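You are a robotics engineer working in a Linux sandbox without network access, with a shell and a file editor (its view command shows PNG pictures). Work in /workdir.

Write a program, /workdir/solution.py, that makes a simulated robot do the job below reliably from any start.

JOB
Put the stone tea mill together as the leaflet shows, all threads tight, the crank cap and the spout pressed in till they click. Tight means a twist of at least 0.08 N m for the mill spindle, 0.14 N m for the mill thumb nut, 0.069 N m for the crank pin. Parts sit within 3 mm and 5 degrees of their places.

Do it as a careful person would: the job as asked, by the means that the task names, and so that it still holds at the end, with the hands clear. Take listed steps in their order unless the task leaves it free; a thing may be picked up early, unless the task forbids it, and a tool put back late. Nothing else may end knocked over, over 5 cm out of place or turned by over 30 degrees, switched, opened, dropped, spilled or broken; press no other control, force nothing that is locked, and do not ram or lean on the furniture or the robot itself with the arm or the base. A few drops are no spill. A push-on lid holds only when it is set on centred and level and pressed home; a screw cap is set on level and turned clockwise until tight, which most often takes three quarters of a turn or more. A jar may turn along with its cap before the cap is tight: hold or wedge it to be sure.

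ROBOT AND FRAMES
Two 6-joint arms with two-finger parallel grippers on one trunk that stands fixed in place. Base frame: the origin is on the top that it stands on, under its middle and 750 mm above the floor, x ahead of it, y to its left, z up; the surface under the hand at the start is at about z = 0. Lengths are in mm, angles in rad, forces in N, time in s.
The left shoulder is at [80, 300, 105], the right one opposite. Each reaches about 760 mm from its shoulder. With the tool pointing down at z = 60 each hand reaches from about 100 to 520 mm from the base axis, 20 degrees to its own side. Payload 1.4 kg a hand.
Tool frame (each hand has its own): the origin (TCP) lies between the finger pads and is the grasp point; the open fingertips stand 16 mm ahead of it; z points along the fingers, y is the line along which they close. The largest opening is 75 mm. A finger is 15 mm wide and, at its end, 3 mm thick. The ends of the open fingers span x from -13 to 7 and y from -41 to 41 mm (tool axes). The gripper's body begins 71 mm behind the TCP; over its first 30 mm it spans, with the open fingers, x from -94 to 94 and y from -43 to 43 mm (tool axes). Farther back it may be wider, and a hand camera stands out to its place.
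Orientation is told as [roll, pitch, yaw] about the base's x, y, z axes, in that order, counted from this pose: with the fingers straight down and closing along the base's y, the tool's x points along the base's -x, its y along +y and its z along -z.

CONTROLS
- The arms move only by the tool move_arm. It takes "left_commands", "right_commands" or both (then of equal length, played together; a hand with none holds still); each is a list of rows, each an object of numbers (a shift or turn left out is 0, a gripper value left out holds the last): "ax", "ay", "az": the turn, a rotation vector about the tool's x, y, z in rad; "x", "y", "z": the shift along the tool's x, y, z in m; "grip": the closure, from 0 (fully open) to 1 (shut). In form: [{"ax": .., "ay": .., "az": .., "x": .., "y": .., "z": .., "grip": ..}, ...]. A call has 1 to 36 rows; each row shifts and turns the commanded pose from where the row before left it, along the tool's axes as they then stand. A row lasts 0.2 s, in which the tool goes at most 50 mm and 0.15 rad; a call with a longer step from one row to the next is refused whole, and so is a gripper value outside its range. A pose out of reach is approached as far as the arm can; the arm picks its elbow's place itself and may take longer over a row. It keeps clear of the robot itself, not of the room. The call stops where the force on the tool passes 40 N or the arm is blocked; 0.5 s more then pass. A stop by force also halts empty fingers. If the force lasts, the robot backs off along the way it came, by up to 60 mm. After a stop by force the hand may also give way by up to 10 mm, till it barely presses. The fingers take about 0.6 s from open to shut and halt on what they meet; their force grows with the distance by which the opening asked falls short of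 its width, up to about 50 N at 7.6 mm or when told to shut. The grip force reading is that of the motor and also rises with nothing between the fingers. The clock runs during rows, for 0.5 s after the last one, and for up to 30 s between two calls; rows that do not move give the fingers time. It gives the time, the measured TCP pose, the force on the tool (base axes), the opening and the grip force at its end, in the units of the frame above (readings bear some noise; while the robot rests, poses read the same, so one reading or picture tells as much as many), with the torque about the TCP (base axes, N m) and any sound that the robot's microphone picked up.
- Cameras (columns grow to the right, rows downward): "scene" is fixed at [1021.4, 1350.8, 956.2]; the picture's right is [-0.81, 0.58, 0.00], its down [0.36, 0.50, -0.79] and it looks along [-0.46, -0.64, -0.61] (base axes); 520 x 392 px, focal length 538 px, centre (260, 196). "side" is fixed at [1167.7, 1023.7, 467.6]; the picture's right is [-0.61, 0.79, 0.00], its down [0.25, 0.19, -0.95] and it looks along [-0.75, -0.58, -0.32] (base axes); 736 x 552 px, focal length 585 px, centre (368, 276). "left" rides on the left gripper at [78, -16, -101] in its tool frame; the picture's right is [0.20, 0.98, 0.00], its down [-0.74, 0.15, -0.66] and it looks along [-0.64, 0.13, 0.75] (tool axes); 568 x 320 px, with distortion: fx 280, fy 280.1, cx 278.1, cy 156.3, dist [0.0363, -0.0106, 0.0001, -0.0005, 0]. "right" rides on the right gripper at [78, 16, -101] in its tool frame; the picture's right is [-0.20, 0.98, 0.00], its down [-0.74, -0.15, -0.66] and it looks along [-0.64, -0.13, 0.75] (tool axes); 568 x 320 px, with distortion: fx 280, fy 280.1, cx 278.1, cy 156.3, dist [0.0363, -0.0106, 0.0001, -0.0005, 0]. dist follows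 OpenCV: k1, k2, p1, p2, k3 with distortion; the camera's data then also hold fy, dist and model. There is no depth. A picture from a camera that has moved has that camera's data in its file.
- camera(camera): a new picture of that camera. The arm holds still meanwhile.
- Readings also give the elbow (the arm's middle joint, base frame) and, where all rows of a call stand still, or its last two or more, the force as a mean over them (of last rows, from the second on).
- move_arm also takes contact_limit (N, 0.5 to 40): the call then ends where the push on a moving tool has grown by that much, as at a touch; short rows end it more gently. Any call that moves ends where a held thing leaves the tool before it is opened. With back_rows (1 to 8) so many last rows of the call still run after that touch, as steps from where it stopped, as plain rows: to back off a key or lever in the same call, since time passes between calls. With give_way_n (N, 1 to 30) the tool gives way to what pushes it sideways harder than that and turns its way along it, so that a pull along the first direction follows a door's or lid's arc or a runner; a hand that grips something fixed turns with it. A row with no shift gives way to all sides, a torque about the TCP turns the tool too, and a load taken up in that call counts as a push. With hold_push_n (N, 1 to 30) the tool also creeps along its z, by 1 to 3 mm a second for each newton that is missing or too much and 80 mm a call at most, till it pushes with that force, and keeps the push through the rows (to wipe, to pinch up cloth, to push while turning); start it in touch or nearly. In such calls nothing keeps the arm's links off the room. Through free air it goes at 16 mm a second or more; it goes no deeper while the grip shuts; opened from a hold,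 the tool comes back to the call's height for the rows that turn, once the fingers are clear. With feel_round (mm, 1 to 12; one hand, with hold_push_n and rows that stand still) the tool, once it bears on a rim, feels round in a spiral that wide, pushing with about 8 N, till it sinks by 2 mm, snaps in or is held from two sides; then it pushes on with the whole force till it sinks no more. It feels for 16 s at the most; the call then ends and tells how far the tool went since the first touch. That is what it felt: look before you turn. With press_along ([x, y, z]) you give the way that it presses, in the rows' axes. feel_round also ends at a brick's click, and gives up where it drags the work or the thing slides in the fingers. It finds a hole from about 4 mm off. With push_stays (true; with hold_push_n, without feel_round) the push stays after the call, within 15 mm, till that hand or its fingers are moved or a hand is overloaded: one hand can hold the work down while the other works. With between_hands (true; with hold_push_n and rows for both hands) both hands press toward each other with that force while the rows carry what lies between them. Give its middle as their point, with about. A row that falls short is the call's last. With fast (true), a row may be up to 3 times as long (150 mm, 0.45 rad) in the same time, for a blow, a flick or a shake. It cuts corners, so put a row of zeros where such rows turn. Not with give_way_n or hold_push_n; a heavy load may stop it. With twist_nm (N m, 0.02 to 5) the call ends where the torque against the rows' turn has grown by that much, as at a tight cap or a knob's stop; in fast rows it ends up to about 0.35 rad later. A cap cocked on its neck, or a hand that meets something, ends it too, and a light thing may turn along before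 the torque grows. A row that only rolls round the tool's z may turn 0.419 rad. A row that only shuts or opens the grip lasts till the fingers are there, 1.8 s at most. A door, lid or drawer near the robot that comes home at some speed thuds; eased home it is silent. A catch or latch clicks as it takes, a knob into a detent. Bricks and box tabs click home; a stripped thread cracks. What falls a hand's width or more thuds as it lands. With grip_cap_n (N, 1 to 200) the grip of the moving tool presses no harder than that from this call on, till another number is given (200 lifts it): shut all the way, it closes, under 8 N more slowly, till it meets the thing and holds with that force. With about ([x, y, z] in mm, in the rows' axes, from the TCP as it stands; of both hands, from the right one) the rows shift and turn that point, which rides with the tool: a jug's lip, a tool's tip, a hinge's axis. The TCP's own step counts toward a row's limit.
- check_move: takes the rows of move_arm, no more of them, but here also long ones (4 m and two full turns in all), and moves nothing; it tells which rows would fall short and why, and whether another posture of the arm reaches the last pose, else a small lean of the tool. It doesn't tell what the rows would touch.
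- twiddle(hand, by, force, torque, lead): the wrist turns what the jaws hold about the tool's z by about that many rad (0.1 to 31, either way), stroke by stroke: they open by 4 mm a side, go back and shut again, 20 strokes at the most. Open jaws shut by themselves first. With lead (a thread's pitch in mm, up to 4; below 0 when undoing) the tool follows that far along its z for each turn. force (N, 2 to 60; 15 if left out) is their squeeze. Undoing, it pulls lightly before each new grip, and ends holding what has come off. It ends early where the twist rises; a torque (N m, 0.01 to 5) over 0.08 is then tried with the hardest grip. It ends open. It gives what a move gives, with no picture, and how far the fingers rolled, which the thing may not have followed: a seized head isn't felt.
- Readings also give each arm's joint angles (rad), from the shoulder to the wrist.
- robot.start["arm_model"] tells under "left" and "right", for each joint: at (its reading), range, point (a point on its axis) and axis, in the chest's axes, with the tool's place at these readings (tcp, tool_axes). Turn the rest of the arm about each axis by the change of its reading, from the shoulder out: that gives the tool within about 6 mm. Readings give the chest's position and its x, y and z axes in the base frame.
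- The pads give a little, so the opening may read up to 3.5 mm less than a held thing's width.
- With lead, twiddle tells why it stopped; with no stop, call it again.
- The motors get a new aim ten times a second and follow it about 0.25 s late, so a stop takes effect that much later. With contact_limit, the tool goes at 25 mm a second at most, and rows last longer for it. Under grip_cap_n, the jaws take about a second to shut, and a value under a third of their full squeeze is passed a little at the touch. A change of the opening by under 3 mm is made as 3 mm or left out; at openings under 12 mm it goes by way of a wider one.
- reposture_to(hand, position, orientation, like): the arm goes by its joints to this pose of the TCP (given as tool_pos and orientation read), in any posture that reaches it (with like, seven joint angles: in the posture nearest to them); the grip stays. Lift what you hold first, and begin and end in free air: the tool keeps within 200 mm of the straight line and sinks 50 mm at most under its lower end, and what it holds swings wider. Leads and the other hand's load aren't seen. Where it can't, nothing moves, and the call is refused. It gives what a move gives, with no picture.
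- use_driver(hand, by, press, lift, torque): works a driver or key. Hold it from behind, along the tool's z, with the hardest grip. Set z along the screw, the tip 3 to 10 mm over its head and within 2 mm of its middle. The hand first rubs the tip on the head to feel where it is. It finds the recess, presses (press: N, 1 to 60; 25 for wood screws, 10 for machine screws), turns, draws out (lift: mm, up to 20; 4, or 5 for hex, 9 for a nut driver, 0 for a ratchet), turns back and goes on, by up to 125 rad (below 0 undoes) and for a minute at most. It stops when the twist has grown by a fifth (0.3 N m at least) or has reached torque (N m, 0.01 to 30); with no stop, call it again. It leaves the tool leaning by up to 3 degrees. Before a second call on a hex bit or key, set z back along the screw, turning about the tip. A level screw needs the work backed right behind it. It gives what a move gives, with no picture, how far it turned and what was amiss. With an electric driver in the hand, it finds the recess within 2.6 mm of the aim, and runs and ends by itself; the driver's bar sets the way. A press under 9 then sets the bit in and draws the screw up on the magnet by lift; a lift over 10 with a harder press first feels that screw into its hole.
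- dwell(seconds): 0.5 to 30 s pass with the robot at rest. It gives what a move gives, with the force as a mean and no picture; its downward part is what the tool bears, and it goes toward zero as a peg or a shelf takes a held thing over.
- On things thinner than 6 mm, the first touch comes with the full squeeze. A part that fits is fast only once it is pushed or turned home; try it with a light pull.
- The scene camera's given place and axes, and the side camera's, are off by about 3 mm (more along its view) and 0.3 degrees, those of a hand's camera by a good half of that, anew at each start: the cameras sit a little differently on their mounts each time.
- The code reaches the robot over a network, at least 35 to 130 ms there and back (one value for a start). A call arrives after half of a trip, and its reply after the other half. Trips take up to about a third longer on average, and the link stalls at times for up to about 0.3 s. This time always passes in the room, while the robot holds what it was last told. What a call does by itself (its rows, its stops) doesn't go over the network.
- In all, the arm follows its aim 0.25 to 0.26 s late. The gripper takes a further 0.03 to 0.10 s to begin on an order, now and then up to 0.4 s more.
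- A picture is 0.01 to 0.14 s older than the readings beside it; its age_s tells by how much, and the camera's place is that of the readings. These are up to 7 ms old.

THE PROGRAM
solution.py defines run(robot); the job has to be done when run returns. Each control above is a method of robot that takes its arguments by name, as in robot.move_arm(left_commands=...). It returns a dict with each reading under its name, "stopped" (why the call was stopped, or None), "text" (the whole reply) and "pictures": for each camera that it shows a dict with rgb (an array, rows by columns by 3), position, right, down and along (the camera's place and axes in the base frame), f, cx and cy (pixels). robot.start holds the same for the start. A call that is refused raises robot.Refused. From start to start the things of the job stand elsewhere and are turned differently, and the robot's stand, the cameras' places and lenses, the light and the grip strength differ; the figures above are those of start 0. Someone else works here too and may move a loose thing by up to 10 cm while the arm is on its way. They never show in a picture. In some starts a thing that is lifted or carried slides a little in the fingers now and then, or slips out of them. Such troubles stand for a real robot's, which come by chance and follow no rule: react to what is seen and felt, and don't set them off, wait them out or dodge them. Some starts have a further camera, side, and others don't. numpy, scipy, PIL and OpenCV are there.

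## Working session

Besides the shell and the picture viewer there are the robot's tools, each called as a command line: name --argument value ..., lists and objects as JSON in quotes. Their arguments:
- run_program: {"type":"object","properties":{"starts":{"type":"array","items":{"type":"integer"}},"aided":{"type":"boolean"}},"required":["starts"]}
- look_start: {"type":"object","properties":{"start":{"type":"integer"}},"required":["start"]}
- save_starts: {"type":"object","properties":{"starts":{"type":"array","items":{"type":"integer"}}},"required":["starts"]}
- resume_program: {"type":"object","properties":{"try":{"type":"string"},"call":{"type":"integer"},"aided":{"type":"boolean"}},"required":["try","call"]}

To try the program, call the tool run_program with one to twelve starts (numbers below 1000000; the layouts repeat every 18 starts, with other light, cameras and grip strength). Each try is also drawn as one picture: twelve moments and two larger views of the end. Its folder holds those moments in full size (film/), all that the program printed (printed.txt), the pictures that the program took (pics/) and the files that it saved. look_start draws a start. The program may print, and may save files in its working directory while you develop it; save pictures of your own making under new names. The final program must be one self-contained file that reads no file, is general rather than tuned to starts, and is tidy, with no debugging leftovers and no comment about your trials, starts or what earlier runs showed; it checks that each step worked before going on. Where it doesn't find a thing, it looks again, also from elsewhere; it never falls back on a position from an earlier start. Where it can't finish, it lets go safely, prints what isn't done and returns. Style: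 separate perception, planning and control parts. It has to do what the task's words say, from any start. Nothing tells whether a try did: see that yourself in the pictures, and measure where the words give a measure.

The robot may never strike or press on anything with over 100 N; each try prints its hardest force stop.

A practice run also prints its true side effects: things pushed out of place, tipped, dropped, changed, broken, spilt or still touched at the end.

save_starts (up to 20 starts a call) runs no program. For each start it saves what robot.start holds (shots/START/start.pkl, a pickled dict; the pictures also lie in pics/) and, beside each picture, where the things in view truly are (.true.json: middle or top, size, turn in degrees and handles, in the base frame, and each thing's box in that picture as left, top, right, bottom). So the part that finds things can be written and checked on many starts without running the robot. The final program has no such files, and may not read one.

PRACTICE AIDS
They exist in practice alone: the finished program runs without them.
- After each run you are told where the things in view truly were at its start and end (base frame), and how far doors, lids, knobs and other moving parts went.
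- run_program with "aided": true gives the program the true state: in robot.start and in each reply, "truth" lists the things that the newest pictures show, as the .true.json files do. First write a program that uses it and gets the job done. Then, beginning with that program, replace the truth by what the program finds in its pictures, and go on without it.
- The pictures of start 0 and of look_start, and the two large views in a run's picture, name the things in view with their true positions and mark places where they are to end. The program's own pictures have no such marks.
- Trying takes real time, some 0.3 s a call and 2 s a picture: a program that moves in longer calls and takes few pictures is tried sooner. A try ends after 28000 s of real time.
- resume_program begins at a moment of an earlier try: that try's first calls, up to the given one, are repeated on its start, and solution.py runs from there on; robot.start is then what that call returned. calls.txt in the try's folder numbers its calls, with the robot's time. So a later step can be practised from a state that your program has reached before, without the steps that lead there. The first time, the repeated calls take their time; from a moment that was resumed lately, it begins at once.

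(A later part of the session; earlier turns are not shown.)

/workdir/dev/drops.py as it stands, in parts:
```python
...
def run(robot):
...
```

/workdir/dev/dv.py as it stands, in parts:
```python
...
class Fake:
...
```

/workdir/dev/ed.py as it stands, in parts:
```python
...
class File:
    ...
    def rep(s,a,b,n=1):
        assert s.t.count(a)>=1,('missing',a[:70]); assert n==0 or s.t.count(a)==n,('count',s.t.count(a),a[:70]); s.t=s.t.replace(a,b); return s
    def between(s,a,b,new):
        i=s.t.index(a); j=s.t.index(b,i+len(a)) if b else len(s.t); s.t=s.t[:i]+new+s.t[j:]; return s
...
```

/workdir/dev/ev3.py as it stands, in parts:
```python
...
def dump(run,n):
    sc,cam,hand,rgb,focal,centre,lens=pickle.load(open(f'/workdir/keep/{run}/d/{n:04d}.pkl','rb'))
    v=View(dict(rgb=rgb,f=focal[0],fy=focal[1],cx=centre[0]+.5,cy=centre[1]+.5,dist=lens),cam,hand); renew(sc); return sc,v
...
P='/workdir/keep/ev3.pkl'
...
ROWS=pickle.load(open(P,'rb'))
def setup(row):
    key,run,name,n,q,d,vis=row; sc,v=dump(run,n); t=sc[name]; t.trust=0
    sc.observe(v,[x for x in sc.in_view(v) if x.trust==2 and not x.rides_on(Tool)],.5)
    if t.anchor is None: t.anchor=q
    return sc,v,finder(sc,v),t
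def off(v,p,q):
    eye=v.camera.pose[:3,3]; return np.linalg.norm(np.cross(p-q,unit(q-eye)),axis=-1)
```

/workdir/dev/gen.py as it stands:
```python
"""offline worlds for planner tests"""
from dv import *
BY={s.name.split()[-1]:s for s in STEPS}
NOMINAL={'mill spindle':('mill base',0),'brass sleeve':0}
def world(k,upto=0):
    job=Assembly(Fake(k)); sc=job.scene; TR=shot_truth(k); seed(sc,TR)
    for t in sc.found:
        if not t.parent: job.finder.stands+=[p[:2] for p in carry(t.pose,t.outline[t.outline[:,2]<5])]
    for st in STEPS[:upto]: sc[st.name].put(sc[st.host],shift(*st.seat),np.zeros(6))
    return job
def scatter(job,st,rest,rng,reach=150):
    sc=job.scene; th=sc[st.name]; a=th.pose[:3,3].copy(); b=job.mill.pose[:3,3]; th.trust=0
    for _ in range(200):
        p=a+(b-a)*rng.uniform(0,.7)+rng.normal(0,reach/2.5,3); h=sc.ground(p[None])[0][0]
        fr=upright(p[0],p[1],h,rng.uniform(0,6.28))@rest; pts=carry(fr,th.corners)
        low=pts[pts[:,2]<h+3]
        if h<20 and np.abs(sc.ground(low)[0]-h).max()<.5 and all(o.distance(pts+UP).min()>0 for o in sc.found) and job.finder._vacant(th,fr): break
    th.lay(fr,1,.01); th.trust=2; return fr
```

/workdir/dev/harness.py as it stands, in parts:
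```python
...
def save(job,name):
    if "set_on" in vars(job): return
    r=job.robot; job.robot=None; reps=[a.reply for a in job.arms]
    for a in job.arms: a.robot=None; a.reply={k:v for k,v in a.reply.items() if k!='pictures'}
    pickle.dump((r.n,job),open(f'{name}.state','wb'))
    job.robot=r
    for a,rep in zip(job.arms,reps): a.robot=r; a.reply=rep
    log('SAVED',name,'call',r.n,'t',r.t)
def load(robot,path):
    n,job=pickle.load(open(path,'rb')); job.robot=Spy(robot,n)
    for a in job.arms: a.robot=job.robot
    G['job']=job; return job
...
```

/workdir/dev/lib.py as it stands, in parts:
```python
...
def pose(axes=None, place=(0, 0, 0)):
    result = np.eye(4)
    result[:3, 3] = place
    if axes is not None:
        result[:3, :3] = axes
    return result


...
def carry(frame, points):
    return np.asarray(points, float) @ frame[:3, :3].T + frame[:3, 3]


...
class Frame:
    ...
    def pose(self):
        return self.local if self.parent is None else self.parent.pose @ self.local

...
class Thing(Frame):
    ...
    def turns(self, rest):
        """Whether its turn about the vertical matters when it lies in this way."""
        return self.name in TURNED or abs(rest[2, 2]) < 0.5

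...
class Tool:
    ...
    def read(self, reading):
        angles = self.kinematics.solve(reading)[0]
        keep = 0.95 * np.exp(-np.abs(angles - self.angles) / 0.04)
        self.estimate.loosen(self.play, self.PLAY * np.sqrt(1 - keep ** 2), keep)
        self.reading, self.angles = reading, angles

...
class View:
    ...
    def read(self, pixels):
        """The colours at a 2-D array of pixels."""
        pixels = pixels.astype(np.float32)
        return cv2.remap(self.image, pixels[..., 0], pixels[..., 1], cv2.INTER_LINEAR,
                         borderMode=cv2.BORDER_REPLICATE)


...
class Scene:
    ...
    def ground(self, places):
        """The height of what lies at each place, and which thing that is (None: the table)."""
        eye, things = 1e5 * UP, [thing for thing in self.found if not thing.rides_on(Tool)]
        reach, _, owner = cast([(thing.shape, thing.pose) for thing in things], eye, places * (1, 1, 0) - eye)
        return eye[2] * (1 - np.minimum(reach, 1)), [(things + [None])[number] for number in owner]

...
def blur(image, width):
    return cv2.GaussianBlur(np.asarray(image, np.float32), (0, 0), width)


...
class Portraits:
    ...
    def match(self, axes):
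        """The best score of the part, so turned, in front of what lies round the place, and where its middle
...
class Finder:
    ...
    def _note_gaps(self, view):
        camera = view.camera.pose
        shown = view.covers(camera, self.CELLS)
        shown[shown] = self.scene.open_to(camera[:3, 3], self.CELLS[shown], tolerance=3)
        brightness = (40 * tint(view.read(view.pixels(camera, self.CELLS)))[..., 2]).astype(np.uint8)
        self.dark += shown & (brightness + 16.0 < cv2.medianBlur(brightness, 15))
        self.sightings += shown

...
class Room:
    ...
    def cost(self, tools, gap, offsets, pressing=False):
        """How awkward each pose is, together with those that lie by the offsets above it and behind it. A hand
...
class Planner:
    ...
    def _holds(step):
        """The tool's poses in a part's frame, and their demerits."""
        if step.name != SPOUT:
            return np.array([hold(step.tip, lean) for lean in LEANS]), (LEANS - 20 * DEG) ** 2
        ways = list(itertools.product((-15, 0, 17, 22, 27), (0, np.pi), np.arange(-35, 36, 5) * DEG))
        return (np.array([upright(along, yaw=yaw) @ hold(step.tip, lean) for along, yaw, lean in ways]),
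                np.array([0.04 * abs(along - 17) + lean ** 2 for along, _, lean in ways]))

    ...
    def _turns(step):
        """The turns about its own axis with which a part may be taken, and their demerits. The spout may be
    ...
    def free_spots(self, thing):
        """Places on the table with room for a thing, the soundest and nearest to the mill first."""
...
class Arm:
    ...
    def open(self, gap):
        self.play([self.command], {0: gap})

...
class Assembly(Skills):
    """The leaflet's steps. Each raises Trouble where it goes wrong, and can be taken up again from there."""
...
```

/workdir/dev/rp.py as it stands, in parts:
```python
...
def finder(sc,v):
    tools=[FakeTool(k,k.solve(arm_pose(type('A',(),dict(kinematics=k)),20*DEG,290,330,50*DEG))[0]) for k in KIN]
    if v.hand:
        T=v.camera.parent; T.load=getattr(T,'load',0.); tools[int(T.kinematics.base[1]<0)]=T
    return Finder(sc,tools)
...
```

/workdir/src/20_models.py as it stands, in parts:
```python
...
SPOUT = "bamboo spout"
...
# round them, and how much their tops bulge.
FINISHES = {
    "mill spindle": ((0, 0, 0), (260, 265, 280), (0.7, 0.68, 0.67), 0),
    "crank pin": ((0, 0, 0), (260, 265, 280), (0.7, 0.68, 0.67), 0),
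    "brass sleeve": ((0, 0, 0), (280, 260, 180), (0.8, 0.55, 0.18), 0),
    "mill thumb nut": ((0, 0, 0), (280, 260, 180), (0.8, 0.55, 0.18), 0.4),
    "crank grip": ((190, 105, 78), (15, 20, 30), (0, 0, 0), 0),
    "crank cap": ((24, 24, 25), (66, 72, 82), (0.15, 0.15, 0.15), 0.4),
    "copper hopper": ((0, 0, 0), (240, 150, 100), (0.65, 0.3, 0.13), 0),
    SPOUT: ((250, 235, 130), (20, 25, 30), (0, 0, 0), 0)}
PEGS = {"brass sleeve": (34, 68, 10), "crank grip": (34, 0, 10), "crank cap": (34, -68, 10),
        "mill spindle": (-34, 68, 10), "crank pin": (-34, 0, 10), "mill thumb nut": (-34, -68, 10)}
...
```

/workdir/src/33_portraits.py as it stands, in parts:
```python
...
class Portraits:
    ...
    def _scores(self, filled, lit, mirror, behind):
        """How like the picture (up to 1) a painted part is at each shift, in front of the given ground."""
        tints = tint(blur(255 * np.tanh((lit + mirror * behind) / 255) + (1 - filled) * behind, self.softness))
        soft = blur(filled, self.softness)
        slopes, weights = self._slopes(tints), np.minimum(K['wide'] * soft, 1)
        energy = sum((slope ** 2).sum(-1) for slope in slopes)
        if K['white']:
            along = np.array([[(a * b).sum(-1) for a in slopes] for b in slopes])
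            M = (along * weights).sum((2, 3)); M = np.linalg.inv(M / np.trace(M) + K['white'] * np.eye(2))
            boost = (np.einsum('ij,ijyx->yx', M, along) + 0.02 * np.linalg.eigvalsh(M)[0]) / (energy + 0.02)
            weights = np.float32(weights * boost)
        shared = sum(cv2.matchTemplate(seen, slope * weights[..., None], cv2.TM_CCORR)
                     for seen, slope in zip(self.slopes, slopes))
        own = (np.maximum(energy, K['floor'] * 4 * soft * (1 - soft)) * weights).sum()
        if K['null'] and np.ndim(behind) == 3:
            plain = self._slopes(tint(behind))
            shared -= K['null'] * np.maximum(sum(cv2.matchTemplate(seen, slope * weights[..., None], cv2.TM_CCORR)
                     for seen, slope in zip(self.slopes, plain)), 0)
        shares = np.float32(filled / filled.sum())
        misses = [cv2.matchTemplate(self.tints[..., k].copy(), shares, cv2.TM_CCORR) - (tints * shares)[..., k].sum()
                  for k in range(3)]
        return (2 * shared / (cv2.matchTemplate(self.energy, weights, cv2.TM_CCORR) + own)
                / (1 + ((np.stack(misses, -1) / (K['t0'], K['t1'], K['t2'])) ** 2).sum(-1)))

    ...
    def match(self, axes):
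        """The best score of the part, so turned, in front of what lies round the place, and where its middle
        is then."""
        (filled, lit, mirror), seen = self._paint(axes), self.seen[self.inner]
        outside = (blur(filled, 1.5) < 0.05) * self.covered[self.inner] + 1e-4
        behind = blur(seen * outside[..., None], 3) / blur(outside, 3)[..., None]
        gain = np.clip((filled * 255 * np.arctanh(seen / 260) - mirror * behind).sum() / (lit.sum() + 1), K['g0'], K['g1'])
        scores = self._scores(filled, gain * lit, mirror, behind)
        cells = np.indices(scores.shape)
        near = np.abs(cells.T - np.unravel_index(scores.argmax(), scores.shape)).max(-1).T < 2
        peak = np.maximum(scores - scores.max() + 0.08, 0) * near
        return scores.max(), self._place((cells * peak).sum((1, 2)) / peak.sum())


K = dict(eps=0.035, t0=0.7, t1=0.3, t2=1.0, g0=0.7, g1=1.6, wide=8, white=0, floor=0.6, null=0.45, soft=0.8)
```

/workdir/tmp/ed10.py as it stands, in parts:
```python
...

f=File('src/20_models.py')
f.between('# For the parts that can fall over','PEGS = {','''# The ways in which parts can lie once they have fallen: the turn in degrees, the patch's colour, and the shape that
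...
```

```bash
cd /workdir && sed -i '$ d' tmp/e1.py && cat >> tmp/e1.py <<'E'
f.rep("""        gain = np.clip((filled * 255 * np.arctanh(seen / 260) - mirror * behind).sum() / (lit.sum() + 1), K['g0'], K['g1'])
        scores = self._scores(filled, gain * lit, mirror, behind)""","""        gain = (filled * 255 * np.arctanh(seen / 260) - mirror * behind).sum() / (lit.sum() + 1)
        scores = self._scores(filled, np.clip(gain, 0.7, 2) * lit, mirror, behind)""")
f.rep('''        """How like the picture (up to 1) a painted part is at each shift, in front of the given ground."""''','''        """How like the picture (up to 1) a painted part is at each shift, in front of the given ground. What
        the bare ground explains as well, such as a board's edge, counts less."""''')
f.between("\n\nK = dict(",None,"")
f.save()
f=File('src/20_models.py')
f.between('FINISHES = {','PEGS =','''FINISHES = {
    "mill spindle": ((0, 0, 0), (200, 205, 215), (0.9, 0.88, 0.87), 0),
    "crank pin": ((0, 0, 0), (200, 205, 215), (0.9, 0.88, 0.87), 0),
    "brass sleeve": ((0, 0, 0), (220, 235, 160), (0.9, 0.62, 0.2), 0),
    "mill thumb nut": ((0, 0, 0), (280, 290, 200), (0.9, 0.62, 0.2), 0.4),
    "crank grip": ((190, 105, 78), (15, 20, 30), (0, 0, 0), 0),
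    "crank cap": ((30, 30, 34), (48, 56, 65), (0.15, 0.15, 0.15), 0.4),
    "copper hopper": ((0, 0, 0), (280, 250, 170), (0.95, 0.44, 0.21), 0),
    SPOUT: ((300, 260, 145), (20, 25, 30), (0, 0, 0), 0)}
''')
f.save()
E
python3 tmp/e1.py && ./build.sh && tail -30 src/33_portraits.py; cat dev/rp.py | head -60
```

```text
                / (1 + ((np.stack(misses, -1) / (0.7, 0.3, 1.0)) ** 2).sum(-1)))

    def _shared(self, slopes, weights):
        return sum(cv2.matchTemplate(seen, slope * weights[..., None], cv2.TM_CCORR)
                   for seen, slope in zip(self.slopes, slopes))

    def _place(self, cell):
        return self.place + (np.array(cell) - self.reach) @ self.axes

    def sightings(self):
        """The likeliest places of the part, each with its score and turn."""
        turns, grounds = lies(self.thing, 180), np.percentile(self.seen[self.covered], (20, 80), axis=0)
        scores = np.array([np.max([self._scores(*layers, ground) for ground in grounds], 0)
                           for layers in map(self._paint, turns)], np.float32)
        best = scores.max(0)
        peaks = np.argwhere((best == cv2.dilate(best, np.ones((11, 11)))) & (best > 0.35))
        return [(best[y, x], self._place((y, x)), turns[scores[:, y, x].argmax()]) for y, x in peaks]

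    def match(self, axes):
        """The best score of the part, so turned, in front of what lies round the place, and where its middle
        is then."""
        (filled, lit, mirror), seen = self._paint(axes), self.seen[self.inner]
        outside = (blur(filled, 1.5) < 0.05) * self.covered[self.inner] + 1e-4
        behind = blur(seen * outside[..., None], 3) / blur(outside, 3)[..., None]
        gain = (filled * 255 * np.arctanh(seen / 260) - mirror * behind).sum() / (lit.sum() + 1)
        scores = self._scores(filled, np.clip(gain, 0.7, 2) * lit, mirror, behind)
        cells = np.indices(scores.shape)
        near = np.abs(cells.T - np.unravel_index(scores.argmax(), scores.shape)).max(-1).T < 2
        peak = np.maximum(scores - scores.max() + 0.08, 0) * near
        return scores.max(), self._place((cells * peak).sum((1, 2)) / peak.sum())
"""replay the finder on dumps"""
from dv import *
class FakeTool:
    def __init__(s,k,a): s.kinematics,s.angles=k,a
_r=Fake(0); KIN=[Kinematics(_r.start,s) for s in('left','right')]
def renew(sc):
    for t in sc.things.values():
        n=Thing(Filter(),t.name,SHAPES[t.name]); t.shape,t.corners,t.middle,t.size,t.outline,t.rests=n.shape,n.corners,n.middle,n.size,n.outline,n.rests
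        if not hasattr(t,'anchor'): t.anchor=None
def finder(sc,v):
    tools=[FakeTool(k,k.solve(arm_pose(type('A',(),dict(kinematics=k)),20*DEG,290,330,50*DEG))[0]) for k in KIN]
    if v.hand:
        T=v.camera.parent; T.load=getattr(T,'load',0.); tools[int(T.kinematics.base[1]<0)]=T
    return Finder(sc,tools)
def matches(run,n,name,anchor):
    sc,v=dump(run,n); renew(sc); F=finder(sc,v); t=sc[name]; t.trust=0; t.anchor=np.array(anchor,float); out=[]
    for k,rest in enumerate(t.rests):
        for s,fr,c in F._matches(v,t,rest,None): out.append((round(s,2),k,carry(fr,t.middle).round(),bool(c)))
    return sorted(out,key=lambda a:-a[0]),sc,v
```

```bash
cd /workdir && cat > tmp/p11.py <<'E'
import sys; sys.path.insert(0,'/workdir/dev')
from ev3 import *
STALE={('spout13@496',501),('spout13@496',504),('sleeve13@300',385)}
def job(row):
    sc,v,F,t=setup(row); res=[]
    for f in (F._matches,F._strays):
        t0=time.process_time(); M=f(v,t,None); dt=time.process_time()-t0
        res.append(([(s,bool(off(v,carry(fr,t.middle),row[4])<.3*t.size+7),fr,bool(c)) for s,fr,c in M],dt))
    return row,res
if __name__=='__main__':
    rows=[r for r in ROWS if re.match(sys.argv[1],r[0]) and (r[0],r[3]) not in STALE]
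    with Pool(2) as Q: R=Q.map(job,rows,1)
    pickle.dump(R,open('/workdir/tmp/p11.pkl','wb'))
E
nohup python3 tmp/p11.py . > tmp/p11.out 2>&1 &
sleep 1; grep -n "flaws\|_note_gaps\|dark" src/*.py; grep -n "TROUBLE\|plan transfer\|DROPPED\|FAILED\|END" keep/029_start8/log.txt | tail -30; grep -n "TROUBLE\|plan transfer\|DROPPED\|FAILED\|END" keep/029_start11/log.txt | head -50
```

```text
src/35_finding.py:22:        self.dark, self.sightings = np.zeros((2, *self.CELLS.shape[:2]), np.float32)
src/35_finding.py:39:        self._note_gaps(view)
src/35_finding.py:52:    def flaws(self, places):
src/35_finding.py:54:        flaws = cv2.blur((self.dark + 0.05) / (self.sightings + 0.5), (17, 17))
src/35_finding.py:56:        return flaws[rows.clip(0, len(flaws) - 1), columns.clip(0, flaws.shape[1] - 1)]
src/35_finding.py:58:    def _note_gaps(self, view):
src/35_finding.py:63:        self.dark += shown & (brightness + 16.0 < cv2.medianBlur(brightness, 15))
src/40_planning.py:336:        return spots[np.argsort(distance + 4000 * self.finder.flaws(spots))]
366:DROPPED crank grip row 3 call 354
367:TROUBLE crank grip | dropped | call 354 in inner.bring
375:        plan transfer right cost 5.5 w24/48 stop (429,149) cpu4.5
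398:        plan transfer left cost 1.2 w24/48 stop (435,275) cpu4.8
423:        plan transfer left cost 0.7 w24/48 stop False cpu0.2
444:END grip call 421 ([445.0, 161.0, 22.0], -169.0) est (438,167,22) tilt 0 trust 2
448:        plan transfer right cost 0.1 w12/36 stop False cpu0.2
465:DROPPED crank pin row 5 call 437
466:TROUBLE crank pin | dropped | call 437 in inner.bring
475:        plan transfer right cost 0.2 w12/36 stop False cpu0.2
497:END pin call 467 ([438.0, -186.0, 33.0], -118.0) est (437,-180,33) tilt 0 trust 2
501:        plan transfer right cost 0.3 w22/46 stop False cpu0.3
517:DROPPED brass sleeve row 6 call 482
518:TROUBLE brass sleeve | dropped | call 482 in inner.bring
524:        plan transfer left cost 0.8 w22/46 stop False cpu0.3
546:END sleeve call 507 ([408.0, 93.0, 20.0], -55.0) est (403,100,20) tilt 0 trust 2
550:        plan transfer right cost 2.7 w22/46 stop False cpu6.8
568:DROPPED bamboo spout row 5 call 524
569:TROUBLE bamboo spout | dropped | call 524 in inner.bring
588:        plan transfer left cost 8.4 w22/46 stop (400,240) cpu9.4
612:        plan transfer left cost 1.4 w65/75 stop (365,319) cpu6.3
637:        plan transfer left cost 2.9 w65/75 stop (398,241) cpu4.2
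658:TROUBLE bamboo spout | no arm can bring the bamboo spout to its place | call 610 in inner.bring.transfer
663:TROUBLE bamboo spout | no arm can bring the bamboo spout to its place | call 613 in inner.bring.transfer
668:TROUBLE bamboo spout | no arm can bring the bamboo spout to its place | call 616 in inner.bring.transfer
675:TROUBLE bamboo spout | no arm can bring the bamboo spout to its place | call 622 in inner.bring.transfer
680:TROUBLE bamboo spout | no arm can bring the bamboo spout to its place | call 625 in inner.bring.transfer
685:TROUBLE bamboo spout | no arm can bring the bamboo spout to its place | call 628 in inner.bring.transfer
687:FAILED spout no arm can bring the bamboo spout to its place
688:END spout call 628 ([406.0, 236.0, 9.0], -108.0) est (397,242,9) tilt 0 trust 1
35:        plan transfer right cost 0.2 w22/46 stop False cpu0.2
52:DROPPED brass sleeve row 1 call 63
53:TROUBLE brass sleeve | dropped | call 63 in inner.bring
59:        plan transfer right cost 0.2 w22/46 stop False cpu0.2
80:END sleeve call 86 ([438.0, -354.0, 20.0], 134.0) est (434,-356,20) tilt 0 trust 2
84:        plan transfer right cost 1.1 w22/46 stop False cpu0.7
100:DROPPED bamboo spout row 1 call 101
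101:TROUBLE bamboo spout | dropped | call 101 in inner.bring
107:        plan transfer right cost 1.8 w22/46 stop False cpu0.5
128:END spout call 124 ([160.0, -496.0, 9.0], -75.0) est (155,-496,9) tilt 0 trust 2
132:        plan transfer right cost 0.1 w14/38 stop False cpu0.3
148:DROPPED mill spindle row 6 call 139
149:TROUBLE mill spindle | dropped | call 139 in inner.bring
161:        plan transfer right cost 0.1 w14/38 stop False cpu0.2
184:END spindle call 173 ([443.0, -285.0, 30.0], -140.0) est (439,-287,30) tilt 0 trust 2
188:        plan transfer right cost 0.2 w60/75 stop False cpu0.1
204:DROPPED copper hopper row 4 call 188
205:TROUBLE copper hopper | dropped | call 188 in inner.bring
211:        plan transfer right cost 3.4 w57/75 stop (448,-202) cpu3.5
223:TROUBLE copper hopper | the fingers missed the copper hopper | call 202 in inner.bring.pick
230:        plan transfer right cost 5.4 w57/75 stop (448,-202) cpu3.5
243:TROUBLE copper hopper | the fingers missed the copper hopper | call 218 in inner.bring.pick
250:        plan transfer right cost 6.5 w57/75 stop (448,-202) cpu4.0
263:TROUBLE copper hopper | the fingers missed the copper hopper | call 234 in inner.bring.pick
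272:        plan transfer right cost 6.6 w57/75 stop (448,-202) cpu4.5
283:TROUBLE copper hopper | the fingers missed the copper hopper | call 251 in inner.bring.pick
294:        plan transfer right cost 7.4 w60/75 stop (378,157) cpu3.1
316:        plan transfer left cost 0.4 w60/75 stop (435,-180) cpu4.1
340:        plan transfer right cost 0.2 w60/75 stop False cpu0.2
362:END hopper call 323 ([440.0, -179.0, 25.0], 59.0) est (436,-181,25) tilt 0 trust 2
366:        plan transfer right cost 0.3 w20/44 stop False cpu0.1
381:DROPPED hopper lid row 5 call 340
382:TROUBLE hopper lid | dropped | call 340 in inner.bring
388:        plan transfer right cost 0.3 w20/44 stop False cpu0.1
410:END lid call 366 ([407.0, 102.0, 17.0], -16.0) est (401,101,17) tilt 0 trust 2
414:        plan transfer right cost 0.7 w26/50 stop False cpu0.2
432:DROPPED mill thumb nut row 5 call 383
433:TROUBLE mill thumb nut | dropped | call 383 in inner.bring
441:        plan transfer right cost 0.7 w26/50 stop False cpu0.2
457:DROPPED mill thumb nut row 5 call 404
458:TROUBLE mill thumb nut | dropped | call 404 in inner.bring
464:        plan transfer right cost 0.8 w26/50 stop False cpu0.3
485:END nut call 427 ([439.0, -424.0, 8.0], 161.0) est (434,-425,8) tilt 0 trust 2
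489:        plan transfer right cost 0.9 w20/44 stop False cpu0.2
505:DROPPED crank cap row 1 call 442
506:TROUBLE crank cap | dropped | call 442 in inner.bring
512:        plan transfer right cost 0.8 w20/44 stop False cpu0.2
528:DROPPED crank cap row 4 call 460
529:TROUBLE crank cap | dropped | call 460 in inner.bring
585:TROUBLE crank cap | the crank cap isn't to be found | call 523 in inner
```

```bash
cd /workdir && sed -n 205,228p keep/029_start11/log.txt | cut -c1-200; echo; sed -n 548,552p keep/029_start8/log.txt | cut -c1-200; sed -n 636,660p keep/029_start8/log.txt | cut -c1-200; sed -n 266,295p src/40_planning.py
```

```text
TROUBLE copper hopper | dropped | call 188 in inner.bring
 189  326.5 r recover.pause        n3  p(403,-463,153) lag(-0.9,-2.9,-1.6) F(-1,0,-2) Tz0.03 g0.0/30  
 190  327.9 r let_go.go            n4  p(385,-454,194) lag(-0.5,-2.1,-5.6) F(-0,-0,-1) Tz-0.02 g0.0/30  
 192  334.2 r look_out.travel      n20 p(305,-431,337) lag(-0.8,-2.2,0.2) F(0,-0,1) Tz0.00 g75.0/0  
 193        scan base!0.93(299,-358) board!0.92(245,-157) spindle!0.77(439,-287) sleeve!0.00(434,-355) stone!0.93(218,-654) hopper!0.57(563,-488) lid!0.88(429,-707) bowl!1.00(152,-26) sieve!0.90(251,-
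TRUTH hopper call 193 ([570.0, -462.0, 28.0], 174.0) est (566,-464,29) tilt 82 trust 2
        plan transfer right cost 3.4 w57/75 stop (448,-202) cpu3.5
 195  344.7 r reach_for.travel     n22 p(516,-458,91) lag(-5.2,-1.5,-1.4) F(-2,0,0) Tz-0.01 g75.0/0  
 196        look reach_for.look   cam(-0.5,-0.8,-0.2) leaflet=1.00 
 196        need hopper=0.80 guesses 2 moved (-0.2,-0.0,-0.1) 0.4deg
 197  346.3 r reach_for.go         n3  p(546,-461,57) lag(-5.1,-1.3,-0.3) F(-2,0,0) Tz-0.01 g75.0/0  
 198        look reach_for.look   cam(-0.2,-0.3,-0.1) leaflet=0.85 
 198        need hopper=0.97 guesses 0 moved (-0.2,0.2,-0.1) 0.1deg
 199  347.5 r reach_for.go         n2  p(558,-463,40) lag(-3.9,-2.0,-0.3) F(-2,-0,1) Tz0.00 g75.0/0  
 200  348.3 r reach_for.go         n1  p(563,-463,38) lag(-1.5,-2.6,2.6) F(-2,0,-0) Tz0.02 g75.0/0  
 201  349.1 r settle.slide         n1  p(561,-462,34) lag(-0.9,-2.2,1.9) F(1,-1,0) Tz0.03 g75.0/0  
 202  351.3 r pick.close           n1  p(561,-462,34) lag(-0.6,-2.5,1.7) F(1,-1,1) Tz-0.03 g48.0/21  
        DOUBT copper hopper
TROUBLE copper hopper | the fingers missed the copper hopper | call 202 in inner.bring.pick
 203  352.5 r recover.pause        n3  p(561,-462,34) lag(-0.6,-2.5,1.7) F(0,-1,1) Tz0.03 g48.0/21  
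 204  353.6 r let_go.open          n1  p(561,-462,34) lag(-0.5,-2.6,1.7) F(0,0,1) Tz0.04 g63.2/0  
 205  355.0 r let_go.go            n4  p(535,-460,71) lag(1.5,-3.8,-1.9) F(0,-0,-1) Tz-0.02 g63.2/0  
 207  360.9 r look_out.travel      n20 p(442,-359,442) lag(1.9,-1.6,-3.7) F(1,-0,4) Tz-0.01 g75.0/0  
 208        scan base!0.93(299,-358) board!0.92(245,-157) spindle!0.77(439,-287) sleeve!0.00(434,-355) stone!0.93(218,-654) hopper!0.64(562,-489) lid!0.88(429,-707) bowl!1.00(152,-26) sieve!0.90(251,-

===== spout
TRUTH spout call 509 ([372.0, 200.0, 9.0], 59.0) est (365,206,9) tilt 0 trust 2
        plan transfer right cost 2.7 w22/46 stop False cpu6.8
 511  961.4 r reach_for.travel     n25 p(347,184,79) lag(1.7,0.6,2.1) F(-3,-4,-2) Tz-0.01 g45.8/0  
 512        look reach_for.look   cam(0.0,0.2,0.4) sleeve=0.60 grip=0.91 sieve=0.88 cup=1.00 sleeve(-1.7,-0.9,0.0)
 591        need spout=0.74 guesses 2 moved (1.1,-1.7,0.2) 0.5deg
        plan transfer left cost 2.9 w65/75 stop (398,241) cpu4.2
 593 1133.6 l reach_for.travel     n31 p(365,275,75) lag(-1.8,-1.2,1.1) F(-2,2,0) Tz0.01 g74.6/0  
 594        look reach_for.look   cam(0.1,0.2,0.0) sieve=0.95 
 594        need spout=0.71 guesses 2 moved (0.6,-1.6,-0.1) 0.6deg
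 595 1135.1 l reach_for.go         n3  p(366,299,38) lag(-2.5,-2.8,1.4) F(1,-0,1) Tz0.02 g74.6/0  
 596        need spout=0.88 guesses 1 moved (-1.8,2.0,0.2) 0.4deg
 597 1136.2 l reach_for.go         n2  p(366,312,22) lag(-1.1,-4.0,2.0) F(-0,-1,0) Tz0.03 g74.6/0  
 598 1137.0 l reach_for.go         n1  p(366,317,17) lag(-0.1,-3.4,3.1) F(0,-2,4) Tz0.16 g74.6/0  
 599 1138.3 l pick.close           n1  p(366,318,18) lag(-0.4,-2.0,3.2) F(-2,-0,1) Tz0.00 g64.3/31  
 600 1139.9 l pick.lift            n5  p(366,320,28) lag(-0.6,0.2,-2.8) F(0,-1,-1) Tz-0.03 g64.3/32  
 601 1140.6 l lift.go              n1  p(365,319,47) lag(-1.1,0.9,-2.2) F(2,-0,-2) Tz-0.03 g64.3/31  
 602        need spout=0.96 guesses 0 moved (-0.5,1.6,0.2) 0.4deg
 604 1146.5 l put_down.travel      n25 p(394,241,51) lag(-0.1,-2.2,1.6) F(-0,0,1) Tz0.00 g64.3/31  
 605        look put_down.look    cam(-0.2,0.2,-0.1) sleeve=0.33 grip=0.91 leaflet=1.00 
 605        need spout=0.86 guesses 1 moved (-0.3,0.1,-0.8) 0.3deg
 606 1147.8 l put_down.go          n2  p(392,243,28) lag(-2.2,-2.3,1.7) F(-2,1,0) Tz0.01 g64.3/31  
 607 1149.0 l put_down.slide       n3  p(394,244,16) lag(-0.6,-1.7,1.0) F(-0,-0,1) Tz0.04 g64.3/31  
 608 1149.7 l let_go.open          n1  p(394,243,16) lag(-0.2,-2.0,1.1) F(-0,-1,2) Tz-0.02 g75.0/0  
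 609 1151.1 l let_go.go            n4  p(364,252,52) lag(1.5,-2.1,-0.4) F(2,-0,-1) Tz0.02 g75.0/0  
 610        look bring.look       cam(-0.1,-0.1,-0.1) sleeve=0.37 grip=1.00 leaflet=0.04 
 610        need spout=0.80 guesses 0 moved (-1.0,1.1,0.0) 1.5deg
TROUBLE bamboo spout | no arm can bring the bamboo spout to its place | call 610 in inner.bring.transfer
        DOUBT bamboo spout
 612 1170.6 l look_out.travel      n14 p(252,75,311) lag(0.5,1.6,-3.0) F(-0,-0,-2) Tz-0.08 g75.0/0  
        """The tool's poses in a part's frame, and their demerits."""
        if step.name != SPOUT:
            return np.array([hold(step.tip, lean) for lean in LEANS]), (LEANS - 20 * DEG) ** 2
        ways = list(itertools.product((-15, 0, 17, 22, 27), (0, np.pi), np.arange(-35, 36, 5) * DEG))
        return (np.array([upright(along, yaw=yaw) @ hold(step.tip, lean) for along, yaw, lean in ways]),
                np.array([0.04 * abs(along - 17) + lean ** 2 for along, _, lean in ways]))

    @staticmethod
    def _turns(step):
        """The turns about its own axis with which a part may be taken, and their demerits. The spout may be
        taken tipped sideways, with the hand raised so that the lower finger stays clear."""
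        if step.name != SPOUT:
            return spins(AZIMUTHS), 0 * AZIMUTHS
        tips = np.arange(-15, 16, 5) * DEG
        return (np.array([shift(z=25 * abs(np.sin(tip)) + 9 * np.cos(tip)) @ nudge([0, 0, 0, tip, 0, 0])
                          @ shift(z=-9) for tip in tips]), 100 * tips ** 2)

    @staticmethod
    def _landings(step):
        return spins([0] if step.name == SPOUT else AZIMUTHS)

    def _landing_costs(self, room, step, holds):
        offsets = ((0, 0), (step.clear / 3, 0), (step.clear, 0), (0, 25))
        return room.cost(self.seat(step) @ self._landings(step) @ holds[:, None], opening(step.width, NARROW), offsets,
                         step.snug)

    def landing(self, step, arm):
        """The best turn over its seat for the part as the arm holds it; None if there is none."""
        costs = self._landing_costs(self.room(arm), step, inverse(self.scene[step.name].local)[None])[0]
        costs += 0.15 * np.abs(AZIMUTHS) if step is RUNNER else 0
```

```bash
cd /workdir && cat dev/dv.py | head -80; cat tmp/u5.py | head -40; ls keep/029_start8/d | tail -8
```

```text
"""dev helpers around lib"""
import sys,pickle,glob,json,time,re,os
from dataclasses import replace
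from lib import *
np.set_printoptions(precision=2,suppress=True,linewidth=170)
def nat(s): return [int(t) if t.isdigit() else t for t in re.split(r'(\d+)',s)]
HEIGHT={'mill base':110,'peg board':20,'mill spindle':59.3,'brass sleeve':40,'runner stone':46,'mill thumb nut':17,'crank pin':65,'crank grip':44,'crank cap':16,'copper hopper':50,'hopper lid':33,'powder bowl':34,'powder sieve':18,'bamboo spout':18,'paper cup':146,'other paper cup':146,'leaflet':265}
def true_pose(t):
    T=upright(*t['centre'],np.radians(t['yaw']))@shift(z=-HEIGHT[t['name']]/2)
    return T@shift({'mill base':-40,'runner stone':22.5}.get(t['name'],0))
def shot_truth(k):
    T={}
    for f in glob.glob(f'/workdir/shots/{k}/pics/*.true.json'):
        for t in json.load(open(f))['things']:
            if t['name']=='paper cup' and 'paper cup' in T and T['paper cup']['centre']!=t['centre']: T['other paper cup']=t
            else: T[t['name']]=t
    if 'leaflet' not in T and k in LEAF: T['leaflet']=dict(name='leaflet',centre=[*LEAF[k][:2],133],yaw=LEAF[k][2])
    return T
LEAF={0:(-59,641,89),3:(-22,643,89),4:(-96,640,90),5:(-107,679,89),6:(-106,712,89),7:(704,-436,-91),9:(-96,640,90),14:(42,628,94)}
def seed(scene,truth,sig=1.0,noise=0,rng=None):
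    for n,t in truth.items():
        if n in SHAPES and n not in PEGS:
            T=true_pose(t); T[2,3]=0
            if noise: T[:2,3]+=rng.normal(0,noise,2)
            scene[n].put(None,T,spread(max(sig,noise),.3,.002,.015 if n in('mill base','peg board','runner stone','bamboo spout','leaflet') else 0)); scene[n].trust=2
    for n,p in PEGS.items(): scene[n].put(scene['peg board'],shift(*p),spread(.4,.1,.005,0))
def overlay(scene,view,things=None,scale=2,label='',gamma=.8,crop=None):
    things=[t for t in scene.things.values() if t.known] if things is None else things
    im=cv2.resize((255*(view.rgb[:,:,::-1]/255.)**gamma).astype(np.uint8),None,fx=scale,fy=scale,interpolation=cv2.INTER_CUBIC)
    for t,e in scene.edges(view,things).items():
        if len(e)==0: continue
        m,c=e.measure(view,.45)
        for u,ok in zip(e.pixels,(c>0)&(np.abs(m)<.9)):
            cv2.circle(im,tuple(np.round(((u+.5)*scale-.5)*16).astype(int).tolist()),13,(0,255,0) if ok else (0,0,255),-1,cv2.LINE_AA,4)
    if crop: im=im[int(crop[1]*scale):int(crop[3]*scale),int(crop[0]*scale):int(crop[2]*scale)].copy()
    cv2.putText(im,label,(4,16),0,.5,(0,255,255),1); return im
def tile(ims,cols):
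    h=max(i.shape[0] for i in ims);w=max(i.shape[1] for i in ims)
    ims=[cv2.copyMakeBorder(i,0,h-i.shape[0],0,w-i.shape[1],0) for i in ims]
    while len(ims)%cols: ims.append(np.zeros_like(ims[0]))
    return np.vstack([np.hstack(ims[i:i+cols]) for i in range(0,len(ims),cols)])
class Fake:
    def __init__(s,k): s.start=pickle.load(open(f'/workdir/shots/{k}/start.pkl','rb'))
    def camera(s,camera): return {'pictures':{camera:s.pic}}
def short(sh): return ' '.join('%s=%.2f'%(t.name.split()[-1],v) for t,v in sh.items())
def dpose(A,B):
    D=inverse(A)@B; return np.r_[D[:3,3],turn_vector(D[:3,:3])/DEG]
def reshape(t):
    n=Thing(Filter(),t.name,SHAPES.get(t.name.rstrip(' 0123456789'),t.shape)); t.shape,t.corners,t.middle,t.size=n.shape,n.corners,n.middle,n.size
def upgrade(sc):
    for n in SHAPES:
        if n not in sc.things:
            sc.things[n]=Thing(sc.estimate,n,SHAPES[n])
            if n=='crank': sc[n].put(sc['runner stone'],np.eye(4),np.zeros(6))
    for t in sc.things.values(): reshape(t)
def dump(run,n):
    sc,cam,hand,rgb,focal,centre,lens=pickle.load(open(f'/workdir/runs/{run}/d/{n:04d}.pkl','rb'))
    return sc,View(dict(rgb=rgb,f=focal[0],fy=focal[1],cx=centre[0]+.5,cy=centre[1]+.5,dist=lens),cam,hand)
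def replay(s):
    """survey of run 013: job, truth and a generator of views"""
    st,rec,truth=pickle.load(open(f'/workdir/runs/013_start{s}/survey.pkl','rb'))
    r=Fake(s%18); r.start=st; job=Assembly(r)
    def views():
        for side,rep,p in rec:
            if side=='scene':
                cam=Frame(job.scene.estimate); cam.put(None,picture_pose(p),spread(3,5,.005,.005)); yield side,View(p,cam)
            else:
                a=job.arms[side=='right']; a.reply=rep; r.pic=p; yield side,a.view()
    return job,truth,views()
SURVEYS=(18,19,21,22,23,24,25,26,27,30,31,32)
import sys; sys.path.insert(0,'/workdir/dev')
from gen import *
rng=np.random.default_rng(0)
for n in sys.argv[1].split(','):
    st=BY[n]; 
    for r in range(0,len(FALLS[st.name])+1):
        res=[];t0=time.time()
        for k in range(0,18,2):
            job=world(k+(r%2),STEPS.index(st)); th=job.scene[st.name]; fr=scatter(job,st,th.rests[r],rng)
            try:
                seq=''
                for i in range(6):
                    t=job.planner.transfer(st); seq+='%.0f'%t.cost
                    if t.stop is None: break
                    th.put(None,t.stop,np.zeros(6)); th.settle(); seq+='>'+'USTH'[[x is th.rest for x in th.rests].index(True)]
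                res.append(seq)
            except Trouble as e: res.append(seq+'X(%.0f,%.0f,%.0f|%.0f)'%(*fr[:3,3],np.linalg.norm((fr-job.mill.pose)[:2,3])))
        print(n,r,' '.join(res),'%.1fs'%((time.time()-t0)/9),flush=True)
0605.pkl
0610.pkl
0613.pkl
0616.pkl
0619.pkl
0622.pkl
0625.pkl
0628.pkl
```

```bash
cd /workdir && cat dev/gen.py | head -50; cat > tmp/q1.py <<'E'
import sys; sys.path.insert(0,'/workdir/dev')
from ev3 import *
def job_from(run,n):
    sc,v=dump(run,n); k=int(run.split('start')[1])
    job=Assembly(Fake(k%18)); 
    for name,t in sc.things.items():
        u=job.scene[name]
        if t.known:
            u.put(None if not isinstance(t.parent,Thing) else job.scene[t.parent.name], t.local if isinstance(t.parent,Thing) else t.pose, np.zeros(6))
        u.trust=t.trust; u.anchor=t.anchor
    job.finder.stands+=[p[:2] for t in job.scene.found if t.trust==2 and not t.parent for p in carry(t.pose,t.outline[t.outline[:,2]<5])]
    return job
if __name__=='__main__':
    job=job_from('029_start8',613); P=job.planner; t=job.scene[SPOUT]; t.trust=2
    print([(x.name.split()[-1],x.pose[:2,3].round(),x.trust) for x in job.scene.known])
    holds,dem=P._holds(LAST); turns,_=P._turns(LAST)
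    for arm in job.arms:
        room=P.room(arm,t); c=room.cost(t.pose@turns@holds[:,None],46,P.TAKE); print(arm.side,c.min(),np.isfinite(c).sum())
    print(P.free_spots(t)[:10])
E
python3 tmp/q1.py
```

```text
"""offline worlds for planner tests"""
from dv import *
BY={s.name.split()[-1]:s for s in STEPS}
NOMINAL={'mill spindle':('mill base',0),'brass sleeve':0}
def world(k,upto=0):
    job=Assembly(Fake(k)); sc=job.scene; TR=shot_truth(k); seed(sc,TR)
    for t in sc.found:
        if not t.parent: job.finder.stands+=[p[:2] for p in carry(t.pose,t.outline[t.outline[:,2]<5])]
    for st in STEPS[:upto]: sc[st.name].put(sc[st.host],shift(*st.seat),np.zeros(6))
    return job
def scatter(job,st,rest,rng,reach=150):
    sc=job.scene; th=sc[st.name]; a=th.pose[:3,3].copy(); b=job.mill.pose[:3,3]; th.trust=0
    for _ in range(200):
        p=a+(b-a)*rng.uniform(0,.7)+rng.normal(0,reach/2.5,3); h=sc.ground(p[None])[0][0]
        fr=upright(p[0],p[1],h,rng.uniform(0,6.28))@rest; pts=carry(fr,th.corners)
        low=pts[pts[:,2]<h+3]
        if h<20 and np.abs(sc.ground(low)[0]-h).max()<.5 and all(o.distance(pts+UP).min()>0 for o in sc.found) and job.finder._vacant(th,fr): break
    th.lay(fr,1,.01); th.trust=2; return fr
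[('base', array([295., -99.]), 2), ('board', array([248.,  79.]), 2), ('spindle', array([319., 105.]), 2), ('sleeve', array([402.,  99.]), 2), ('stone', array([ 195., -373.]), 2), ('crank', array([ 195., -373.]), 2), ('nut', array([ 428., -166.]), 1), ('pin', array([ 437., -180.]), 2), ('grip', array([439., 167.]), 2), ('cap', array([143., -21.]), 1), ('hopper', array([ 476., -283.]), 2), ('lid', array([ 422., -378.]), 2), ('bowl', array([186., 250.]), 2), ('sieve', array([275., 209.]), 2), ('spout', array([397., 243.]), 2), ('cup', array([198., 645.]), 2), ('leaflet', array([ 701., -117.]), 2), ('cup', array([193., 406.]), 2)]
left 1.0003114618313689 767
right inf 0
[[ 330. -355.    0.]
 [ 330. -390.    0.]
 [ 365.  205.    0.]
 [ 365.  240.    0.]
 [ 400.  240.    0.]
 [ 435.  240.    0.]
 [ 365.  275.    0.]
 [ 400.  275.    0.]
 [ 435.  275.    0.]
 [ 295.  310.    0.]]
```

```bash
cd /workdir && cat > tmp/q2.py <<'E'
import sys; sys.path.insert(0,'/workdir/dev')
from ev3 import *
out={}
for d in sorted(glob.glob('/workdir/keep/029_*'),key=nat):
    run=os.path.basename(d); L=open(d+'/log.txt').read(); L=L[:L.index('SURVEY')]
    ns=[int(m) for m in re.findall(r'(?m)^ *(\d+) +scan ',L)]; F=None
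    for n in ns:
        if not os.path.exists(f'{d}/d/{n:04d}.pkl'): continue
        sc,v=dump(run,n)
        if F is None: F=finder(sc,v)
        F.scene=sc; F._note_gaps(v)
    out[run]=(F.dark,F.sightings,sc)
pickle.dump(out,open('/workdir/tmp/q2.pkl','wb'))
E
python3 tmp/q2.py; cat > tmp/q3.py <<'E'
import sys; sys.path.insert(0,'/workdir/dev')
from ev3 import *
ims=[]
for run,(dark,seen,sc) in pickle.load(open('/workdir/tmp/q2.pkl','rb')).items():
    raw=dark/(seen+.01); raw=np.where(seen>0,raw,.15)
    a,b=(cv2.blur(x,(61,3)) for x in (dark,seen)); fl=(a+.03)/(b+.3); fl2=cv2.dilate(fl,np.ones((13,1)))
    im=np.hstack([raw,fl,fl2>0.2]); im=cv2.cvtColor((255*im.clip(0,1)).astype(np.uint8),cv2.COLOR_GRAY2BGR); im[-1]=(0,0,255)
    cv2.putText(im,run[9:],(2,12),0,.4,(0,255,255),1); ims.append(im)
cv2.imwrite('/workdir/tmp/o.png',cv2.resize(np.vstack(ims),None,fx=1.3,fy=1.3))
E
python3 tmp/q3.py
```

```text
(no output)
```

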